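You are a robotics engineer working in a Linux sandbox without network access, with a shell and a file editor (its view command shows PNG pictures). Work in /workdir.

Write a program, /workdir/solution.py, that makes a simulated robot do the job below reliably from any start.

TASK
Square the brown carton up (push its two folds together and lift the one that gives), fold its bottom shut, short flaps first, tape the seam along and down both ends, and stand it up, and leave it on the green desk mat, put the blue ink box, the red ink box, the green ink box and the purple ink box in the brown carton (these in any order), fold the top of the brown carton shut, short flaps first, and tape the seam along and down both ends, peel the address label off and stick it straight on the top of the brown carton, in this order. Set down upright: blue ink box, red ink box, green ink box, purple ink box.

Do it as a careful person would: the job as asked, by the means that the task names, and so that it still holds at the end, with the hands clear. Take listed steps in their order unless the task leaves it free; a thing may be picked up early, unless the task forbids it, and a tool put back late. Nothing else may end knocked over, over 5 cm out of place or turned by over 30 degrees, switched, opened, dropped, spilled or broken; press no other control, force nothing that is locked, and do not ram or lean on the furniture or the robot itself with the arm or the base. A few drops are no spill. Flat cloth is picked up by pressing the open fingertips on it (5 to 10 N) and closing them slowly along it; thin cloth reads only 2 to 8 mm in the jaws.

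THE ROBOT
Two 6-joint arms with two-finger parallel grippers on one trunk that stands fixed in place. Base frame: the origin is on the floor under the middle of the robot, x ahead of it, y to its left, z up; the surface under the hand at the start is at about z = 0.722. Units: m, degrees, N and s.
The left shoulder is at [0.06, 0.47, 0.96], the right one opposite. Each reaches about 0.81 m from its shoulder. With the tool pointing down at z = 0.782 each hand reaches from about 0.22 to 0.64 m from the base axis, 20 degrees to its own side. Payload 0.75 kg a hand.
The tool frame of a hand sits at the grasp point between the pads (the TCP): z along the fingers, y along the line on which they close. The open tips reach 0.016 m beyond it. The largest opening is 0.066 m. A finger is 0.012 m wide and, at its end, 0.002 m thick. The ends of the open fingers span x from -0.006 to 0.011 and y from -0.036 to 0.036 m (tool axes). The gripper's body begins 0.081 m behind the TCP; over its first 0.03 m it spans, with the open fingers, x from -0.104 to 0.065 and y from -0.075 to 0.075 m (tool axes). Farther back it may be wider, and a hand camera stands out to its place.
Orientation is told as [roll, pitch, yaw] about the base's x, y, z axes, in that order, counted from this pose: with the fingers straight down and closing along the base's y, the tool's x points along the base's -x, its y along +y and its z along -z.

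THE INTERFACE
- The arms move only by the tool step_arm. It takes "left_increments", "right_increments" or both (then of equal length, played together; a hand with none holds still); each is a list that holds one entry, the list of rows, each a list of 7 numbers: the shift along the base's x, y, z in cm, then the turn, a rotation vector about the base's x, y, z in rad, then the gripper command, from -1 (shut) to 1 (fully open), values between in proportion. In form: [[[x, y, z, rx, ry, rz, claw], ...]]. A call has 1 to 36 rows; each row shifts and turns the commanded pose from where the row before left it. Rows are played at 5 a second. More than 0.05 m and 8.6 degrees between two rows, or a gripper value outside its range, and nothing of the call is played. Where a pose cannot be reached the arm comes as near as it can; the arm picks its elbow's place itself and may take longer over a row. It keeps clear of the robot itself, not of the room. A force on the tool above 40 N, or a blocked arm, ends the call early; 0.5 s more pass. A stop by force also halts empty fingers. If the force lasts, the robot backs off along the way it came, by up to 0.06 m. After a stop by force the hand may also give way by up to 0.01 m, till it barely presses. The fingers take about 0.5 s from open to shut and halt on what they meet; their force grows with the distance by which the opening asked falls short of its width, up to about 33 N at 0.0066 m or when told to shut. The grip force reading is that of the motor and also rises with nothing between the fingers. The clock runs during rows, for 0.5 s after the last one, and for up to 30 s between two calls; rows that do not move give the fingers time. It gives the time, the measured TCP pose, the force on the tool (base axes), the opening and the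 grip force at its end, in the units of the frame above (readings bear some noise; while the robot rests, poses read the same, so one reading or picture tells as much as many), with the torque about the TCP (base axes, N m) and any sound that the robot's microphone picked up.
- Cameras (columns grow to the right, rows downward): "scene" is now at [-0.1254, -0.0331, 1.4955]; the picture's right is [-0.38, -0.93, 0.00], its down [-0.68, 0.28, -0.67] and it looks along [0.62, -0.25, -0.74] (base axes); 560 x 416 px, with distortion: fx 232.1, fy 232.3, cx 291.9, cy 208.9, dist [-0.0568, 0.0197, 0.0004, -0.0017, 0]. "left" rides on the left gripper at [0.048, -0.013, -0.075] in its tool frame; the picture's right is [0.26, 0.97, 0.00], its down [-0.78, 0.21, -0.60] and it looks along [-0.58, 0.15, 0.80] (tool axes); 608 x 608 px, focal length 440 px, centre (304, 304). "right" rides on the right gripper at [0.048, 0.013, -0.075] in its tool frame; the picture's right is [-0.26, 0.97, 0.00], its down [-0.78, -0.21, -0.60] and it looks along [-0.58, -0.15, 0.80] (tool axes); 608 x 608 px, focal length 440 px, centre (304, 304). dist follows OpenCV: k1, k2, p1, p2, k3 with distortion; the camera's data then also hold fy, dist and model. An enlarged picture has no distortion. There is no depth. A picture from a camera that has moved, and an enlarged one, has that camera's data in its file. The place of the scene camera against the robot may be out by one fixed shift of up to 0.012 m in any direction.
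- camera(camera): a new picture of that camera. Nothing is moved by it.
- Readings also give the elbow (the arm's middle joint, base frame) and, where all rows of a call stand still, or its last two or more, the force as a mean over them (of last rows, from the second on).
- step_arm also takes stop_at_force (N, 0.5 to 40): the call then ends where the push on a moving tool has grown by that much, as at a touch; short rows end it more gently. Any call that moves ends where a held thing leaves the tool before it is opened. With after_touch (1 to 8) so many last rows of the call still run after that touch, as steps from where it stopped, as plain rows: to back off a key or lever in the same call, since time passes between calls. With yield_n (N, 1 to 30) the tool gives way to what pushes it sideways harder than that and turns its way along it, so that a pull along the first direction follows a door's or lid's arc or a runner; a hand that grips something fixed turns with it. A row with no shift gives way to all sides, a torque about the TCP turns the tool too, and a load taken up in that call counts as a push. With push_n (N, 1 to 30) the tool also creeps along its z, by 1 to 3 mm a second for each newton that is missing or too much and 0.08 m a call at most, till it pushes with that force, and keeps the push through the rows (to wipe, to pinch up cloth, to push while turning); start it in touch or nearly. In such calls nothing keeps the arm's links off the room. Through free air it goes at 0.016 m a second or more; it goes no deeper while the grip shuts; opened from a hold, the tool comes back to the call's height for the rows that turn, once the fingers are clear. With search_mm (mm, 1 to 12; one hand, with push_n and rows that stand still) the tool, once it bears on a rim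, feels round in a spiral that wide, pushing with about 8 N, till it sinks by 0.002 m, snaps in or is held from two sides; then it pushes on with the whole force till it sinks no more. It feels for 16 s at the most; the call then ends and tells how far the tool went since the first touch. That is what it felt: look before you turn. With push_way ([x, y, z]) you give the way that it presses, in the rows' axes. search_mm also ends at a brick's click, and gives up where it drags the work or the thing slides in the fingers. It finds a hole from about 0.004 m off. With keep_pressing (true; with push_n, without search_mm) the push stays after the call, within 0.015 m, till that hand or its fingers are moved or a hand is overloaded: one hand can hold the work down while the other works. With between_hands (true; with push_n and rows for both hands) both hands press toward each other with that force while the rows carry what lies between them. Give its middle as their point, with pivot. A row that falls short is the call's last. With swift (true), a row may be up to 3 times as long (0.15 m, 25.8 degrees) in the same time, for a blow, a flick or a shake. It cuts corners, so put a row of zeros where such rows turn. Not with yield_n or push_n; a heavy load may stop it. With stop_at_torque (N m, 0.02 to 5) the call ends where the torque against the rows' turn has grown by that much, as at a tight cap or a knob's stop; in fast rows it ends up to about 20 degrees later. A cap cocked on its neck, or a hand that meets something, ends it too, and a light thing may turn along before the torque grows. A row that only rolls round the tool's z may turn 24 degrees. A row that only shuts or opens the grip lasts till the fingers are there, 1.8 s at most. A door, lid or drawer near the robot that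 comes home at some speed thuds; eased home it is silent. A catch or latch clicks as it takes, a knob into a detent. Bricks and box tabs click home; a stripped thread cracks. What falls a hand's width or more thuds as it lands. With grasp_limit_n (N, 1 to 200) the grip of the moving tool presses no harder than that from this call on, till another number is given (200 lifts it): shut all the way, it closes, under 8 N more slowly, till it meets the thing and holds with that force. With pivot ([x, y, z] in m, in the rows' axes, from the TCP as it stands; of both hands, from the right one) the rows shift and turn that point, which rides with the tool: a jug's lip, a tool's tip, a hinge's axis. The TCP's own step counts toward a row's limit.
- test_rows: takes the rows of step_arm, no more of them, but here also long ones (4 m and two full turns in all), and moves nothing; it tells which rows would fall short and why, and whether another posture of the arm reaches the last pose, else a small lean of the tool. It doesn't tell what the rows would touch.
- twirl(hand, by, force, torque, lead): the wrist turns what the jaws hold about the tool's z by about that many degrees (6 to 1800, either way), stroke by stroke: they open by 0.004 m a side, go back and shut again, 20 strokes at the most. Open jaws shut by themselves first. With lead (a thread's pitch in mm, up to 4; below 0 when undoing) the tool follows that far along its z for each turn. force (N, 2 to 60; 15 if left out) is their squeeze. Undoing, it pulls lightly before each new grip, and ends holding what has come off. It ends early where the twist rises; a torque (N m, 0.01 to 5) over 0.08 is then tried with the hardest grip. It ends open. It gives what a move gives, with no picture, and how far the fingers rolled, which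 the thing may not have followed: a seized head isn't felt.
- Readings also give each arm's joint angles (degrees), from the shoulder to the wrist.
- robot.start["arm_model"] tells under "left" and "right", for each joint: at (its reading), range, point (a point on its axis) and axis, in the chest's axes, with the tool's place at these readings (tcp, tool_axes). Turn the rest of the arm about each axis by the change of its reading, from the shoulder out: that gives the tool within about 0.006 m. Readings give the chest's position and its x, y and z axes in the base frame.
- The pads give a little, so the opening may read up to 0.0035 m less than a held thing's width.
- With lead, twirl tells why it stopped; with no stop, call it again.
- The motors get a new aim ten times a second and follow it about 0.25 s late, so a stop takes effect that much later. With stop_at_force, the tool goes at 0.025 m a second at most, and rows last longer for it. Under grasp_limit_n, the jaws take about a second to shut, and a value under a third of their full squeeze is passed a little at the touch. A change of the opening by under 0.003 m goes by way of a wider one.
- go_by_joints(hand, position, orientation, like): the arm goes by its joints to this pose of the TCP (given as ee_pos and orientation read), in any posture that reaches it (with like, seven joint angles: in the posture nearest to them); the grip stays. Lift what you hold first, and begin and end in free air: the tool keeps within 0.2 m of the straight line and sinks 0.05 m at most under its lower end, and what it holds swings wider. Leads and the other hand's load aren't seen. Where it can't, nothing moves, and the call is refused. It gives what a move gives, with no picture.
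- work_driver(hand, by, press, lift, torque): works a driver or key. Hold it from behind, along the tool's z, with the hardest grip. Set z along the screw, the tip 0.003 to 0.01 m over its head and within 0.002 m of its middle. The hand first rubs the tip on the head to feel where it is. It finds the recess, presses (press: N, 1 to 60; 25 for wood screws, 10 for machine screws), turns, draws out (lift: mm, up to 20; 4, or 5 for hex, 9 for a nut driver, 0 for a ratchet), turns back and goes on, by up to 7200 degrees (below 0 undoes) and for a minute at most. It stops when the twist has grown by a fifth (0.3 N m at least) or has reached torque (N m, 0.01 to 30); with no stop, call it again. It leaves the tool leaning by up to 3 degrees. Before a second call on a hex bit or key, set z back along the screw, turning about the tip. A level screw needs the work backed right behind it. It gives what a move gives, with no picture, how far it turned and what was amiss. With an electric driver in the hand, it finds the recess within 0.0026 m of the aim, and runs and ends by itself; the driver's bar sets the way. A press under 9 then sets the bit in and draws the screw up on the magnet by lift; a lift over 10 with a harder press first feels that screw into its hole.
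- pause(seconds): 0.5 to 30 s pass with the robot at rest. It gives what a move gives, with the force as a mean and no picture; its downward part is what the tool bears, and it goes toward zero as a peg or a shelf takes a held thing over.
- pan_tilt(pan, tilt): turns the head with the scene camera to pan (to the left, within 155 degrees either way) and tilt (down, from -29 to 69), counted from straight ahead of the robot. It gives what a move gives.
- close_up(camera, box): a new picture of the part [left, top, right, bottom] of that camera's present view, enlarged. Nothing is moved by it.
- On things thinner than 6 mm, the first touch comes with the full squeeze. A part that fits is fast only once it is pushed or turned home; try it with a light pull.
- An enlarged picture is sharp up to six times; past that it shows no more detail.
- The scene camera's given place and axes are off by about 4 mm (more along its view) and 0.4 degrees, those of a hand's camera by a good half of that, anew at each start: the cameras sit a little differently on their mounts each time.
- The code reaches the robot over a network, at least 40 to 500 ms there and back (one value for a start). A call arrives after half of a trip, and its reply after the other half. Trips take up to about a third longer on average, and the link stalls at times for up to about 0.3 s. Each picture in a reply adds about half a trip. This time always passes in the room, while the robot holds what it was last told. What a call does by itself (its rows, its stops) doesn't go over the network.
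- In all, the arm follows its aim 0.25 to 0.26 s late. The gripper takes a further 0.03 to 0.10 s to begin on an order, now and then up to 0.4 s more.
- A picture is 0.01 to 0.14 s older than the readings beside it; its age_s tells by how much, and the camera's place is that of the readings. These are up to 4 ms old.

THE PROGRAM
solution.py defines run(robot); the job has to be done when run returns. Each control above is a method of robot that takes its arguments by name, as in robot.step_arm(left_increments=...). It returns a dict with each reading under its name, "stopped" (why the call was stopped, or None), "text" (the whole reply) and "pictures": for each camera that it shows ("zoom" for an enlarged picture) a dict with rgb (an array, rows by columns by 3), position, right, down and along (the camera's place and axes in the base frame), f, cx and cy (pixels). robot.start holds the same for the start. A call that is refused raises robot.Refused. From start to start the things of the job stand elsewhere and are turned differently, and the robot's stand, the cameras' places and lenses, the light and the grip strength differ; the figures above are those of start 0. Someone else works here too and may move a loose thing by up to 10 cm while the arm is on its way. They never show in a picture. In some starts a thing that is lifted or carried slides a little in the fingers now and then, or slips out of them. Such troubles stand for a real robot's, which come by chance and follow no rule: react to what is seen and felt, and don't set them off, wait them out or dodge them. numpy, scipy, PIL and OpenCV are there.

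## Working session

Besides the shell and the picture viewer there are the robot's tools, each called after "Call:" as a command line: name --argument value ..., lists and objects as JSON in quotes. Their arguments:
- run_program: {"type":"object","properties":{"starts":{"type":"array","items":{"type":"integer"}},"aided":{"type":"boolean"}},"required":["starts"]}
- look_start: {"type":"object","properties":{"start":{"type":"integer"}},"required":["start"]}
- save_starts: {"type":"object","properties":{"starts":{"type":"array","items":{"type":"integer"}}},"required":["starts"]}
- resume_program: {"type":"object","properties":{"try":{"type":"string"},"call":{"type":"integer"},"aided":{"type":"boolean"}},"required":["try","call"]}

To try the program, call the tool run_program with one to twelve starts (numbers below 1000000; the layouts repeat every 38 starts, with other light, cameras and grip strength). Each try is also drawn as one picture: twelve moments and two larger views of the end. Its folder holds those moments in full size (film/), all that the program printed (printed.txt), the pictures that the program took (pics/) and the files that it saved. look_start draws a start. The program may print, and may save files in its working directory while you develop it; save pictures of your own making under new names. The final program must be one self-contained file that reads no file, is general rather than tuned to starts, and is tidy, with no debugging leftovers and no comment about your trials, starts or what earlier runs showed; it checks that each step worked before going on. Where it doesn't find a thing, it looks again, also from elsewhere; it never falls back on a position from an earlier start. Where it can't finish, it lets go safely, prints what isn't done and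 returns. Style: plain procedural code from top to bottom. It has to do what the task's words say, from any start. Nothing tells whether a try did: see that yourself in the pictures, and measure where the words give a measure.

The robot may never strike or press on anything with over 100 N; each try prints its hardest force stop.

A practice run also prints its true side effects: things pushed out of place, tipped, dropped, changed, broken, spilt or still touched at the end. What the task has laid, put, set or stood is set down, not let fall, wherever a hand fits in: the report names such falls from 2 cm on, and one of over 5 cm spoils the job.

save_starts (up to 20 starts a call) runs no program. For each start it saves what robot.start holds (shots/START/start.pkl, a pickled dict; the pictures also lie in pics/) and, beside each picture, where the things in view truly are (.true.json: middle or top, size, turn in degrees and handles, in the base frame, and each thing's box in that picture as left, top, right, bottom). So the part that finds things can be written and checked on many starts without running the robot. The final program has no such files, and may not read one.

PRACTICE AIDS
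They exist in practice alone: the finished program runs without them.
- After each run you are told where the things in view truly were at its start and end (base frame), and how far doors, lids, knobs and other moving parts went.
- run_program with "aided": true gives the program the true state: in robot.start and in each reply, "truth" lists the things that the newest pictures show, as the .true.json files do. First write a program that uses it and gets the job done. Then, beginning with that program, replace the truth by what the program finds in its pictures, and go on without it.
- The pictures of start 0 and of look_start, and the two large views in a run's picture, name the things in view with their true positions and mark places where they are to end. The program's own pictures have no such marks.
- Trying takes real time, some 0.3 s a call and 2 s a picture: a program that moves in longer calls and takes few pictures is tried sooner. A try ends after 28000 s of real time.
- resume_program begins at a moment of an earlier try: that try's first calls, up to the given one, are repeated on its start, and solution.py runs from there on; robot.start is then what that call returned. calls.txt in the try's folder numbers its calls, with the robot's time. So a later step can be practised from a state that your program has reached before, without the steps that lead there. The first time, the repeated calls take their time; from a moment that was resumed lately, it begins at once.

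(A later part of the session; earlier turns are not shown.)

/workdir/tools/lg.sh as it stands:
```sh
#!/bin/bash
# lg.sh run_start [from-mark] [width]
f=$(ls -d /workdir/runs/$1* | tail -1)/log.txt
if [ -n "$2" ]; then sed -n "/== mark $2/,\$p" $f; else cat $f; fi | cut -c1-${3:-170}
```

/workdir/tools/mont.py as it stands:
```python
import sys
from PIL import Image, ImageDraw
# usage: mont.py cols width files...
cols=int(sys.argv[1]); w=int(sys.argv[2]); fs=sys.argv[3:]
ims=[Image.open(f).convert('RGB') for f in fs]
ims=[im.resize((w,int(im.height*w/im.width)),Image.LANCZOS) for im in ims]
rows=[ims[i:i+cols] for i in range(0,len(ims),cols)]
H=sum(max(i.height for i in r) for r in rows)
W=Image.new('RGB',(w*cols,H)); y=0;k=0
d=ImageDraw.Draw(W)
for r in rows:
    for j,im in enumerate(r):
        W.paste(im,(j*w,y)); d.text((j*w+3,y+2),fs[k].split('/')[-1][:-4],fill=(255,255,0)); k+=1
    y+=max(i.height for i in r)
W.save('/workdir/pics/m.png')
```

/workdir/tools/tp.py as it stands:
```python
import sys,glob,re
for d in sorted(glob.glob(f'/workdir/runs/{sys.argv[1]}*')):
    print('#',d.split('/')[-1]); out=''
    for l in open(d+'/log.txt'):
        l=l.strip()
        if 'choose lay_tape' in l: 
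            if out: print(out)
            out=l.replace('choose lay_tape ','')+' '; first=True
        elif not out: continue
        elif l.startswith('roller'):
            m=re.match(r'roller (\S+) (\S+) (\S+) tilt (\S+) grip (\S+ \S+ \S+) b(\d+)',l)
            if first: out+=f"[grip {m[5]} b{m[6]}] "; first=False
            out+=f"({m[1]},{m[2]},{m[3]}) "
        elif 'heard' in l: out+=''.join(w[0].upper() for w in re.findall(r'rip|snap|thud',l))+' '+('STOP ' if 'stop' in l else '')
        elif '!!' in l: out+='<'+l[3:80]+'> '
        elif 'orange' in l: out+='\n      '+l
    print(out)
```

```bash
cd /workdir && bash tools/lg.sh 072_start123 stand 260 | head -34; sed -n '490,501p' runs/072_start123/calls.txt | tr '\n' ';'; echo; grep -E '^(46[0-9]|47[0-9]|48[0-5]|  !! 473) ' runs/072_start131/log.txt | cut -c1-220; python3 tools/tp.py 072 | cut -c1-200
```

```text
== mark stand call 464 t 887.0
466 carton 416 -123 -33 no truth q 95 1 2 x1
467 red tape gun 431 -481 749 
468 blue ink box 439 177 751 err 0 0 0 y1 tilt0
469 red ink box 310 117 751 err 1 0 0 y1 tilt0
470 green ink box 263 177 751 err 1 -1 0 y1 tilt0
471 purple ink box 331 176 751 err 0 -2 0 y-2 tilt0
471 choose path_to_ink r(1,30,0.066) r1.00 0s
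474 red ink box 309 117 751 err 0 0 0 y-0 tilt0
479 choose set_ink_down r(309 -361 753,0,0.085) r1.00 0s
489 red ink box 310 -359 753 err 0 1 0 y1 tilt0
489 choose path_to_ink l(3,30,0.066) r1.00 0s
494 purple ink box 330 178 751 err 0 0 0 y0 tilt0
498 choose set_ink_down l(265 59 751,270,0.085) r0.91 0s
  !! 499 step_arm stopped in row 9 (left hand): the held thing left the tool; the commanded pose is now the measured one
TROUBLE 499 Stuck('something has slipped out of the fingers') ['spread_flaps:52', 'bring_ink:124', 'set_ink_down:85', 'go_to_start:76', 'travel:306', 'follow:294', 'play:71']
506 carton 417 -123 -34 no truth q 95 1 3 x1
507 red tape gun 431 -481 749 
508 blue ink box 440 177 751 err 0 -1 0 y1 tilt0
509 red ink box 310 -357 753 err 0 3 0 y-1 tilt0
510 green ink box 261 177 751 err 1 -1 0 y1 tilt0
TROUBLE 532 Stuck('the purple ink box is not to be found') ['look_round:108', 'see_ink:44', 'search:29']
534 carton 417 -123 -34 no truth q 95 1 3 x1
535 red tape gun 431 -481 749 
536 blue ink box 440 177 751 err 0 -1 0 y0 tilt0
537 red ink box 310 -357 753 err 0 3 0 y-2 tilt0
538 green ink box 261 177 751 err 0 -1 0 y1 tilt0
TROUBLE 560 Stuck('the purple ink box is not to be found') ['look_round:108', 'see_ink:44', 'search:29']
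562 carton 417 -123 -34 no truth q 95 1 3 x1
563 red tape gun 431 -481 749 
564 blue ink box 440 177 751 err 0 -2 0 y1 tilt0
565 red ink box 310 -357 753 err 0 3 0 y-1 tilt0
566 green ink box 261 177 751 err 0 -1 0 y1 tilt0
TROUBLE 588 Stuck('the purple ink box is not to be found') ['look_round:108', 'see_ink:44', 'search:29']
490 938.2 s step_arm;491 939.5 s go_by_joints;492 945.3 s step_arm;493 951.2 s step_arm;494 951.3 s camera;495 953.2 s step_arm;496 954.4 s step_arm;497 956.6 s step_arm;498 958.0 s step_arm;499 962.6 s step_arm;500 962.6 s close_up;501 964.2 s step_arm;
460 red ink box 265 182 751 err 0 0 0 y0 tilt0
461 green ink box 469 117 751 err 3 0 0 y0 tilt0
462 purple ink box 365 191 751 err 0 0 0 y0 tilt0
462 choose path_to_ink r(0,15,0.066) r1.00 0s
465 blue ink box 298 91 751 err 5 3 0 y-1 tilt0
470 choose set_ink_down r(306 -354 753,90,0.085) r1.00 0s
  !! 473 step_arm stopped in row 2 (right hand): the held thing left the tool; the commanded pose is now the measured one
478 carton 415 -122 -33 no truth q 95 1 2 x1
479 red tape gun 495 -507 749 
481 blue ink box 317 -360 753 err 1 1 0 y-0 tilt0
482 red ink box 264 182 751 err 0 0 0 y1 tilt0
483 green ink box 469 117 751 err 3 0 0 y0 tilt0
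484 purple ink box 365 191 751 err 0 0 0 y0 tilt0
484 choose path_to_ink l(0,15,0.066) r0.99 0s
# 072_start114
323 r(-5,55) r1.00 0s 
      326 orange aside -1 q 0.64[grip -52 -18 -21 b49] (-10,-5,-70) RR (-10,-2,-17) R (15,-10,14) R (31,-6,13) R (46,-5,13) (54,-1,14) RRR RRR (198,-2,11) R (225,0,-27) R (225,1,-65) S 
      378 orange 21 19
      378 orange 70 63 63 64 62 63 62 61 61 60 59 57 57 58
      378 orange 18 13
898 r(-5,55) r1.00 0s 
      901 orange aside -2 q 0.57R [grip -47 -19 -21 b49] (-14,-6,-66) SRR (-13,-4,-10) R (14,-2,11) R (32,-4,10) R (48,-3,11) (49,-2,11) RRR RRR (195,1,9) R (218,-6,-27) RSR (219,-6,-68) S 
      949 orange 23 38
      949 orange 64 61 61 61 60 60 60 58 58 58 56 56 54 54
      949 orange 38 44
# 072_start115
466 r(-5,55) r1.00 0s 
      469 orange aside -5 q 0.73[grip -43 -18 -20 b49] (-10,0,-64) RR (-11,0,-6) R (16,-2,12) R (34,-2,13) R (48,1,12) (50,-1,13) RRR RRR (195,1,12) R (223,-1,-27) R (223,-2,-66) S 
      522 orange 26 20
      522 orange 62 63 63 63 62 61 61 60 60 60 58 56 59 56
      522 orange 47 49<720 step_arm stopped in row 4 (left hand): the held thing left the tool; the > 
1015 r(-5,55) r1.00 0s 
      1018 orange aside -13 q 0.72R [grip -44 -18 -17 b51] (-11,-3,-63) SRR (-11,-2,-8) R (13,-2,11) R (32,1,11) R (50,1,11) (50,1,11) RRRR RRR (192,6,9) R (221,-4,-29) RSR (221,-2,-67) S 
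      1065 orange 20 26
      1065 orange 63 61 63 61 60 60 60 59 59 57 58 56 55 56
      1065 orange 57 62
# 072_start118
483 r(-5,55) r1.00 0s 
      486 orange aside -3 q 0.52[grip -47 -17 -20 b49] (-9,-5,-66) RR (-9,-5,-5) R (12,-8,14) R (30,-7,13) R (43,-6,13) (49,-2,14) RRRR RR (204,-6,10) R (224,-4,-26) R (224,-5,-63) S 
      536 orange 23 16
      536 orange 62 62 62 62 61 60 60 61 59 59 59 56 57 57
      536 orange 29 20
998 r(-5,55) r1.00 0s 
      1001 orange aside -2 q 0.83R [grip -47 -18 -20 b49] (-10,-5,-65) SRR (-9,-2,-11) R (14,-4,10) R (33,-2,11) R (48,-3,10) (51,-2,11) RRRR RRR (198,0,9) R (224,-7,-25) RSR (224,-7,-63) S 
      1051 orange 36 48
      1051 orange 63 62 61 60 61 60 59 58 57 58 57 55 54 53
      1051 orange 22 19
# 072_start120
317 r(-5,55) r1.00 0s 
      321 orange aside -10 q 0.80[grip -46 -17 -17 b50] (-10,-2,-67) RR (-9,-4,-9) R (17,-8,13) R (32,-4,13) R (47,-2,12) (49,-1,13) RRRR RR (198,-1,10) R (226,1,-28) R (225,0,-66) S 
      372 orange 29 22
      372 orange 69 63 64 63 65 62 62 62 61 59 60 60 59 58
      372 orange 27 27
835 r(-5,55) r1.00 0s 
      838 orange aside -3 q 0.61R [grip -46 -18 -21 b49] (-12,-5,-65) SRR (-10,-4,-11) R (12,-5,10) R (30,-4,11) R (44,-2,10) (45,-3,10) RRRR RR (197,-3,8) R (223,-9,-27) RSR (223,-10,-66) S 
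      888 orange 19 20
      888 orange 64 63 63 62 62 62 61 60 60 59 57 59 57 56
      888 orange 76 75
# 072_start121
375 r(-5,55) r1.00 0s 
      378 orange aside -7 q 0.76[grip -43 -17 -18 b50] (-8,-5,-61) RR (-9,-1,-7) R (13,-3,13) R (32,2,14) R (45,-1,13) (47,0,13) RRR RRR (196,5,12) R (226,17,-32) S (229,20,-70) <419 step_arm stopped 
444 r(-5,55) r1.00 0s 
      446 orange aside -6 q 0.75[grip -43 -18 -19 b49] (-10,-4,-61) RR (-10,0,-8) R (13,3,13) R (30,6,14) R (47,4,14) (48,5,14) RRR RRR (195,5,12) R (226,15,-32) R (226,18,-71) S 
      496 orange 37 27
      496 orange 65 61 64 62 61 62 61 60 58 58 58 58 56 57
      496 orange 12 16
945 r(-5,55) r1.00 0s 
      948 orange aside -9 q 0.69RSR [grip -43 -18 -18 b50] (-11,-3,-62) SRR (-9,-4,-8) R (18,0,11) R (33,2,10) R (51,1,11) (52,1,11) RRRR RRR (194,8,8) R (225,11,-35) RSR (226,14,-76) S 
      995 orange 22 26
      995 orange 63 62 61 61 59 60 59 57 56 57 57 57 54 53
      995 orange 40 46
# 072_start123
332 r(-5,55) r1.00 0s 
      335 orange aside -6 q 0.66[grip -50 -18 -20 b49] (-8,-1,-69) RR (-7,-1,-13) R (17,-7,13) R (35,-2,13) R (47,-1,14) (55,4,14) RRRR RRR (196,0,12) R (226,1,-28) R (225,1,-66) S 
      384 orange 28 22
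      384 orange 69 63 63 63 62 63 61 61 60 61 60 57 58 59
      384 orange 28 20<499 step_arm stopped in row 9 (left hand): the held thing left the tool; the > 
# 072_start124
334 r(-5,55) r0.97 0s 
      337 orange aside -3 q 0.82[grip -44 -18 -21 b49] (-7,-3,-65) RR (-7,-1,-13) R (11,-7,13) R (29,-5,13) (41,-3,13) (43,-4,13) RRRR R (193,-6,12) R (226,-2,-28) R (226,-1,-67) S 
      388 orange 14 10
      388 orange 72 62 64 64 63 64 62 61 62 63 60 60 60 61
      388 orange 30 30
831 r(-5,55) r1.00 0s 
      834 orange aside -2 q 0.84RSRSRSR [grip -44 -19 -21 b50] (-13,-7,-61) SRR (-12,-6,-6) R (14,-6,11) R (28,-5,10) R (45,-3,10) (48,-3,11) RRRRR RRR (197,-6,9) R (220,-10,-25) RSR (221,-11,-63) S 
      885 orange 22 38
      885 orange 66 60 61 62 62 61 61 60 61 61 60 60 58 57
      885 orange 45 52
# 072_start127
357 r(1,55) r1.00 0s 
      360 orange aside -2 q 0.48[grip -46 -19 -21 b49] (-8,-2,-62) RR (-9,-1,-9) R (14,-5,13) (28,-4,14) R (41,-2,13) (44,-3,13) RRRRR RR (189,-7,12) R (226,-8,-26) R (226,0,-66) S 
      409 orange 14 8
      409 orange 72 62 63 62 62 62 62 61 61 61 59 59 59 59
      409 orange 24 24
901 r(-5,55) r1.00 0s 
      904 orange aside -6 q 0.71RSR [grip -43 -19 -20 b50] (-11,-2,-61) SRR (-11,-1,-8) (10,-1,11) R (29,0,10) R (45,0,10) (47,0,10) RRRRR RR (192,0,8) R R (222,-5,-26) RSR (222,-6,-62) S 
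      952 orange 21 34
      952 orange 74 62 62 62 62 62 61 61 61 59 59 58 57 56
      952 orange 40 43
# 072_start128
372 r(-5,55) r1.00 0s 
      375 orange aside -1 q 0.80[grip -48 -17 -18 b50] (-14,-13,-67) RR (-12,-11,-11) R (16,-10,13) R (34,-10,13) R (47,-7,12) (56,-3,13) RRRR RRR (199,0,10) R (225,8,-34) S (225,8,-71) 
      423 orange 30 17
      423 orange 66 66 66 67 65 65 65 62 62 62 60 60 58 60
      423 orange 49 50
869 r(-5,55) r1.00 0s 
      872 orange aside 6 q 0.72R [grip -50 -20 -19 b49] (-15,-14,-70) SRR (-15,-13,-16) R (15,-10,10) R (37,-2,11) R (52,2,11) R (58,7,13) RRRR RRR (198,7,9) R RS (222,14,-34) (227,23,-75) 
      922 orange 25 36
      922 orange 65 64 64 64 64 63 62 61 60 60 58 57 56 55
      922 orange 36 33
# 072_start129
413 r(1,55) r1.00 0s 
      416 orange aside -4 q 0.51[grip -49 -18 -17 b51] (-10,-11,-71) R (-10,-8,-17) (17,-18,14) (35,-13,14) R (49,-13,13) (56,-8,14) RRRR RR (191,-8,12) R (224,-5,-30) R (224,-6,-71) S 
      467 orange 15 8
      467 orange 67 62 63 64 64 61 62 60 59 62 60 60 58 59
      467 orange 24 23
925 r(-5,55) r1.00 0s 
      928 orange aside 1 q 0.76R [grip -47 -18 -21 b49] (-12,-7,-63) SRR (-11,-7,-9) R (14,-7,10) R (31,-7,11) R (48,-5,11) (48,-3,11) RRRR RRR (195,-5,10) R (222,-8,-26) RSR (223,-1,-68) S 
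      977 orange 18 33
      977 orange 65 59 58 59 60 62 60 60 61 59 57 59 60 58
      977 orange 51 54
# 072_start130
338 r(1,55) r1.00 0s 
      341 orange aside -1 q 0.52[grip -44 -17 -19 b50] (-12,-9,-60) RR (-13,-11,-6) R (16,-12,13) R (30,-9,13) R (46,-10,14) (46,-9,14) RRRRR RR (197,-10,11) R (222,-12,-27) R (220,-10,-64) S 
      391 orange 9 6
      391 orange 63 59 61 61 63 63 62 61 61 61 59 60 59 60
      391 orange 25 25
857 r(-5,55) r1.00 0s 
      860 orange aside -1 q 0.76R [grip -45 -18 -20 b49] (-11,-6,-62) SRR (-11,-6,-7) R (15,-9,11) R (31,-6,11) R (47,-7,11) (46,-6,10) RRRR RR (197,-4,9) R (223,-6,-26) RSR (223,-6,-67) S 
      908 orange 27 42
      908 orange 62 61 61 62 61 61 60 60 60 59 58 57 56 56
      908 orange 32 34
# 072_start131
323 r(-5,55) r1.00 0s 
      326 orange aside 2 q 0.76[grip -48 -18 -22 b49] (-11,-5,-66) RR (-11,-4,-5) R (13,-8,13) R (32,-7,14) R (45,-5,13) (49,-3,13) RRRRR RRR (199,-7,12) R (224,-4,-26) R (223,-3,-65) S 
      376 orange 26 20
      376 orange 64 63 65 63 64 63 63 63 61 60 60 60 58 60
      376 orange 21 14<473 step_arm stopped in row 2 (right hand): the held thing left the tool; the> <621 step_arm stopped in row 4 (right hand): the held thing left the tool; the> 
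865 r(-5,55) r1.00 0s 
      868 orange aside 2 q 0.59R [grip -48 -18 -22 b49] (-13,-4,-67) SRR (-13,-4,-11) R (15,-5,10) R (33,-2,11) R (49,1,12) (49,1,11) RRRRR RRR (196,-1,9) R (222,-1,-29) RSR (221,0,-67) S 
      918 orange 19 32
      918 orange 62 62 61 61 60 60 59 60 57 57 57 55 55 54
      918 orange 24 31
```

```bash
cd /workdir && python3 tools/mont.py 4 400 $(ls runs/072_start123/s*.png | awk -F_ '$3>=488 && $3<=512' | sort -t_ -k3 -n | head -8)
```

```text
(no output)
```

View /workdir/pics/m.png

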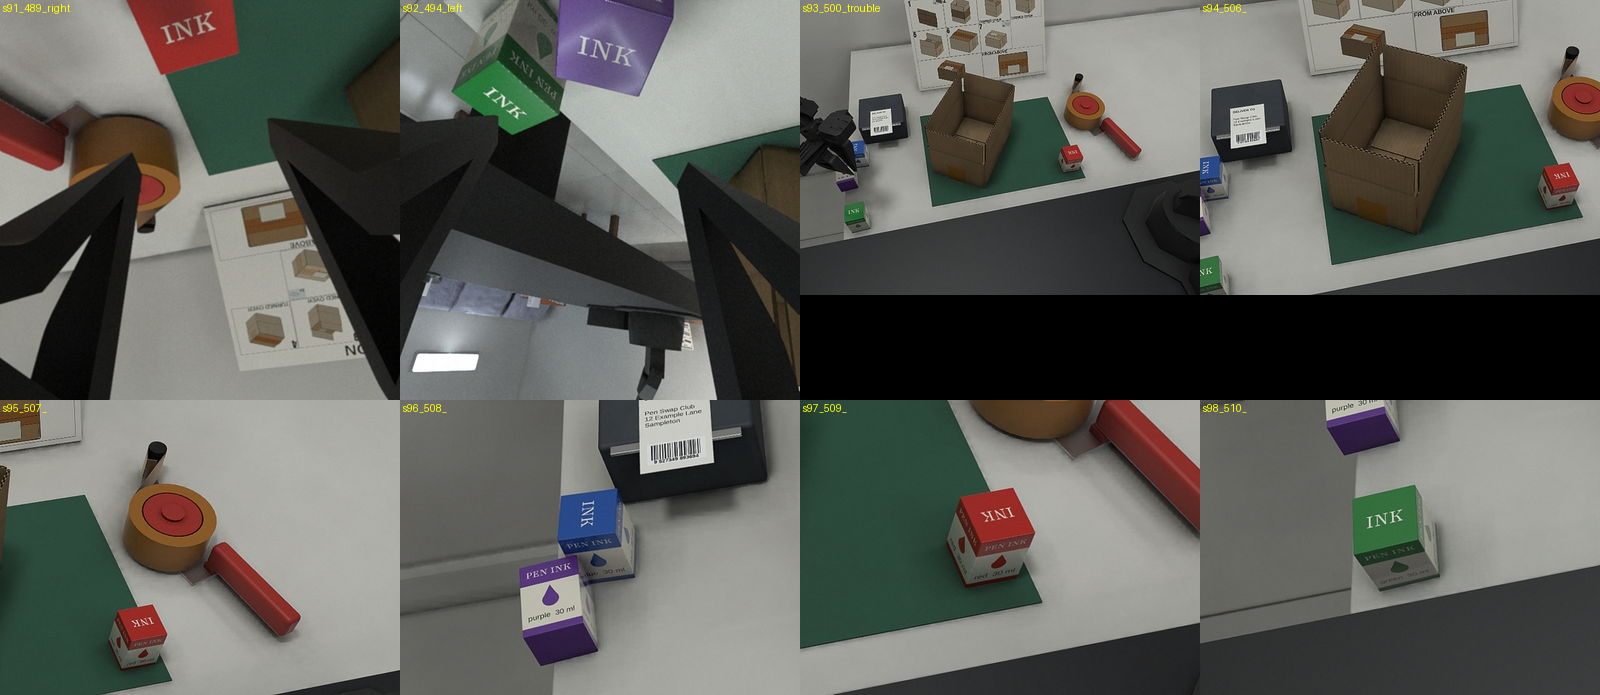

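```bash
cd /workdir && awk '/^1[89][0-9] |^2[0-3][0-9] |!! 2[0-3]/' runs/072_start115/log.txt | cut -c1-170 | head -24; grep -n "def clearance" -A12 src/10_kin.py; grep -n "def arm_balls" -A26 src/10_kin.py; grep -n "def leaning" -A5 src/10_kin.py; grep -n "def know_ink" -A6 src/40_things.py; grep -n "def viewing_postures" -A16 src/30_see.py; grep -n "def from_above" -A12 src/30_see.py;  grep -n "def best_rectangle" -A16 src/30_see.py; grep -n "def look(" -A22 src/30_see.py
```

```text
181 carton 394 -31 -94 err 2 0 0 y0.1 t0 skew 2/2 flaps 0 0 0 0 / - 0 0 0 (- 0 0 0) q 98 1 1 x2
181 choose path_to_folds l(41,90,0) r1.00 r(30,90,0) r1.00 0s
181 choose path_to_folds l(41,90,0) r1.00 r(30,90,0) r1.00 0s
184 carton 394 -31 -94 err 2 0 0 y0.1 t0 skew 2/2 flaps 0 0 0 0 / - 0 0 0 (- 0 0 0) q 98 1 1 x1
187 ground {'l': 3.2, 'r': 2.0}
  !! 224 step_arm stopped in row 4 (right hand): the held thing left the tool; the commanded pose is now the measured one
230 carton 402 -25 -91 no truth q 98 1 1 x5
231 red tape gun 491 -415 749 
232 blue ink box 268 283 751 err 1 0 0 y1 tilt0
233 red ink box 297 240 751 err 1 0 0 y-0 tilt0
234 green ink box 324 281 751 err 1 0 0 y1 tilt0
235 purple ink box 377 279 751 err 0 0 0 y0 tilt0
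235 choose path_to_folds l(45,90,0) r1.00 r(30,90,0) r1.00 0s
235 choose path_to_folds l(45,90,0) r1.00 r(30,90,0) r1.00 0s
231:def clearance(hand, q, gap=None, ignore=(), load=True):
232-    """Distance from the arm in that posture to the things about and to the other arm."""
233-    balls = arm_balls(hand, q, gap, load)
234-    least = gap_to_blocks(balls, obstacles(*ignore))
235-    if "arm" not in ignore:
236-        mate = W.arm[other(hand)]
237-        least = min(least, gap_between(balls, arm_balls(other(hand), mate.q, mate.gap)) - 0.01)
238-    return least
193:def arm_balls(hand, q, gap=None, load=True):
194-    """Balls that cover the forearm and the hand; the fingers only if their gap is given."""
195-    p, R, _, places = chain(hand, q, W.arm[hand].error)
196-    parts = [BODY_BALLS] if gap is None else [BODY_BALLS, finger_balls(gap)]
197-    if load and W.arm[hand].load:
198-        parts.append(W.arm[hand].load.balls)
199-    balls = np.vstack(parts)
200-    balls[:, :3] = p + balls[:, :3] @ R.T
201-    forearm = np.column_stack([np.linspace(places[2], places[3], 9), np.full(9, 0.042)])
202-    return np.vstack([balls, forearm])
203-
204-
205-def block(centre, axes, size):
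206-    return Record(centre=np.array(centre, float), axes=axes, half=np.array(size) / 2)
207-
208-
209-def gap_to_blocks(balls, blocks):
210-    least = 1.0
211-    for b in blocks:
212-        beyond = np.abs((balls[:, :3] - b.centre) @ b.axes) - b.half
213-        outside = np.linalg.norm(np.maximum(beyond, 0), axis=1) + np.minimum(beyond.max(1), 0)
214-        least = min(least, (outside - balls[:, 3]).min())
215-    return float(least)
216-
217-
218-def gap_between(a, b):
219-    square = (a[:, None, 0] - b[:, 0]) ** 2 + (a[:, None, 1] - b[:, 1]) ** 2 + (a[:, None, 2] - b[:, 2]) ** 2
79:def leaning(yaw, lean, roll=0.0):
80-    """Tool axes: fingers down, then swung by lean toward yaw; at roll 0 the camera is below."""
81-    return turn(Z, yaw) @ turn(Y, -lean) @ np.diag([-1.0, 1, -1]) @ turn(Z, roll)
82-
83-
84-# ---------------------------------------------------------------- arm model
316:def know_ink(name, ink):
317-    W.inks[name], W.blocks[name] = ink, [block(ink.p, ink.R, INK)]
318-
319-
320-def know_label(label):
321-    parts = [block([0.04, 0, -0.0375], np.eye(3), [0.118, 0.12, 0.075]), block(np.zeros(3), np.eye(3), LABEL)]
322-    W.label, W.blocks["feeder"], W.blocks["label"] = label, *([on_thing(label, part)] for part in parts)
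176:def viewing_postures(hand, place, count):
177-    """Postures, as unlike as can be, in which the hand's camera sees that place."""
178-    options = []
179-    for yaw in range(0, 360, 30):
180-        for lean in (10, 30, 50):
181-            for roll in range(0, 360, 40):
182-                R = leaning(yaw, lean, roll)
183-                p = looking_at(hand, place, R, 0.42)
184-                for q in postures(hand, p, R)[:1]:
185-                    if R[2] @ SIGHT[hand] < -0.6 and p[0] > 0.26 and joint_room(q) > 8 and q[4] > 20 and abs(q[3]) < 110:
186-                        options.append(q)
187-    options = [q for q in options if clearance(hand, q, OPEN) > 0.06]
188-    if len(options) <= count:
189-        return options
190-    marks = np.array([[*(q[:3] / 30), q[3] / 40, q[4] / 35, cos(q[5]), sin(q[5])] for q in options])
191-    chosen = [int(marks[:, 1].argmax())]
192-    while len(chosen) < count:
93:def from_above(view, image, centre, half, cell=0.002, smooth=False):
94-    """The image laid out on the level plane through centre (rows along x), and each cell's place."""
95-    ticks = np.arange(-half, half, cell)
96-    places = centre + ticks[:, None, None] * X + ticks[None, :, None] * Y
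97-    return sample(image, project(view, places), smooth), places
98-
99-
100-def best_rectangle(score, places, size, yaws):
101-    """Middle, yaw and mean score of the rectangle that covers most of a score laid out from above."""
102-    cell = dist(places[0, 0], places[1, 0])
103-    middle = (np.array(score.shape) - 1) / 2
104-    best = (-np.inf,)
105-    for yaw in yaws:
100:def best_rectangle(score, places, size, yaws):
101-    """Middle, yaw and mean score of the rectangle that covers most of a score laid out from above."""
102-    cell = dist(places[0, 0], places[1, 0])
103-    middle = (np.array(score.shape) - 1) / 2
104-    best = (-np.inf,)
105-    for yaw in yaws:
106-        spin = cv2.getRotationMatrix2D(tuple(middle), -float(yaw), 1)
107-        turned = cv2.warpAffine(score.astype(np.float32), spin, score.shape)
108-        means = cv2.blur(turned, (round(size[1] / cell), round(size[0] / cell)), borderType=cv2.BORDER_CONSTANT)
109-        if means.max() > best[0]:
110-            offset = (np.array(np.unravel_index(means.argmax(), means.shape)) - middle) * cell
111-            best = (means.max(), places.mean((0, 1)) + turn(Z, yaw) @ np.append(offset, 0), float(yaw))
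112-    return best[1], best[2], float(best[0])
113-
114-
115-def outline(corners, spacing=0.006, closed=True):
116-    """Points along a polygon, and its direction at each."""
82:def look(centre, radius):
83-    """A picture from the head of what lies within radius of centre."""
84-    view = true_scene_view(scene_picture(around(centre, radius)), W.scene_error)
85-    return add_colours(view, W.white.get("scene"))
86-
87-
88-def hand_look(hand):
89-    view = as_view(W.robot.camera(camera=hand)["pictures"][hand])
90-    return add_colours(true_hand_view(view, hand, read_joints(hand), W.arm[hand].error), W.white.get(hand))
91-
92-
93-def from_above(view, image, centre, half, cell=0.002, smooth=False):
94-    """The image laid out on the level plane through centre (rows along x), and each cell's place."""
95-    ticks = np.arange(-half, half, cell)
96-    places = centre + ticks[:, None, None] * X + ticks[None, :, None] * Y
97-    return sample(image, project(view, places), smooth), places
98-
99-
100-def best_rectangle(score, places, size, yaws):
101-    """Middle, yaw and mean score of the rectangle that covers most of a score laid out from above."""
102-    cell = dist(places[0, 0], places[1, 0])
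103-    middle = (np.array(score.shape) - 1) / 2
104-    best = (-np.inf,)
```

```bash
cd /workdir && python3 tools/mont.py 4 400 $(ls runs/072_start115/s*.png | awk -F_ '$3>=220 && $3<=226' | sort -t_ -k3 -n | head -2) $(ls runs/072_start123/s*.png | awk -F_ '$3>=511 && $3<=532' | sort -t_ -k3 -n | awk 'NR==2||/left|right/' | head -5) $(ls runs/072_start121/s*_420_*.png); ls runs/072_start123/s*.png | awk -F_ '$3>=511 && $3<=532' | sort -t_ -k3 -n | xargs -n1 basename | tr '\n' ' '
```

```text
s99_511_.png s100_512_.png s101_513_.png s102_514_.png s103_515_.png s104_516_.png s105_519_left.png s106_522_left.png s107_527_right.png s108_531_right.png 
```

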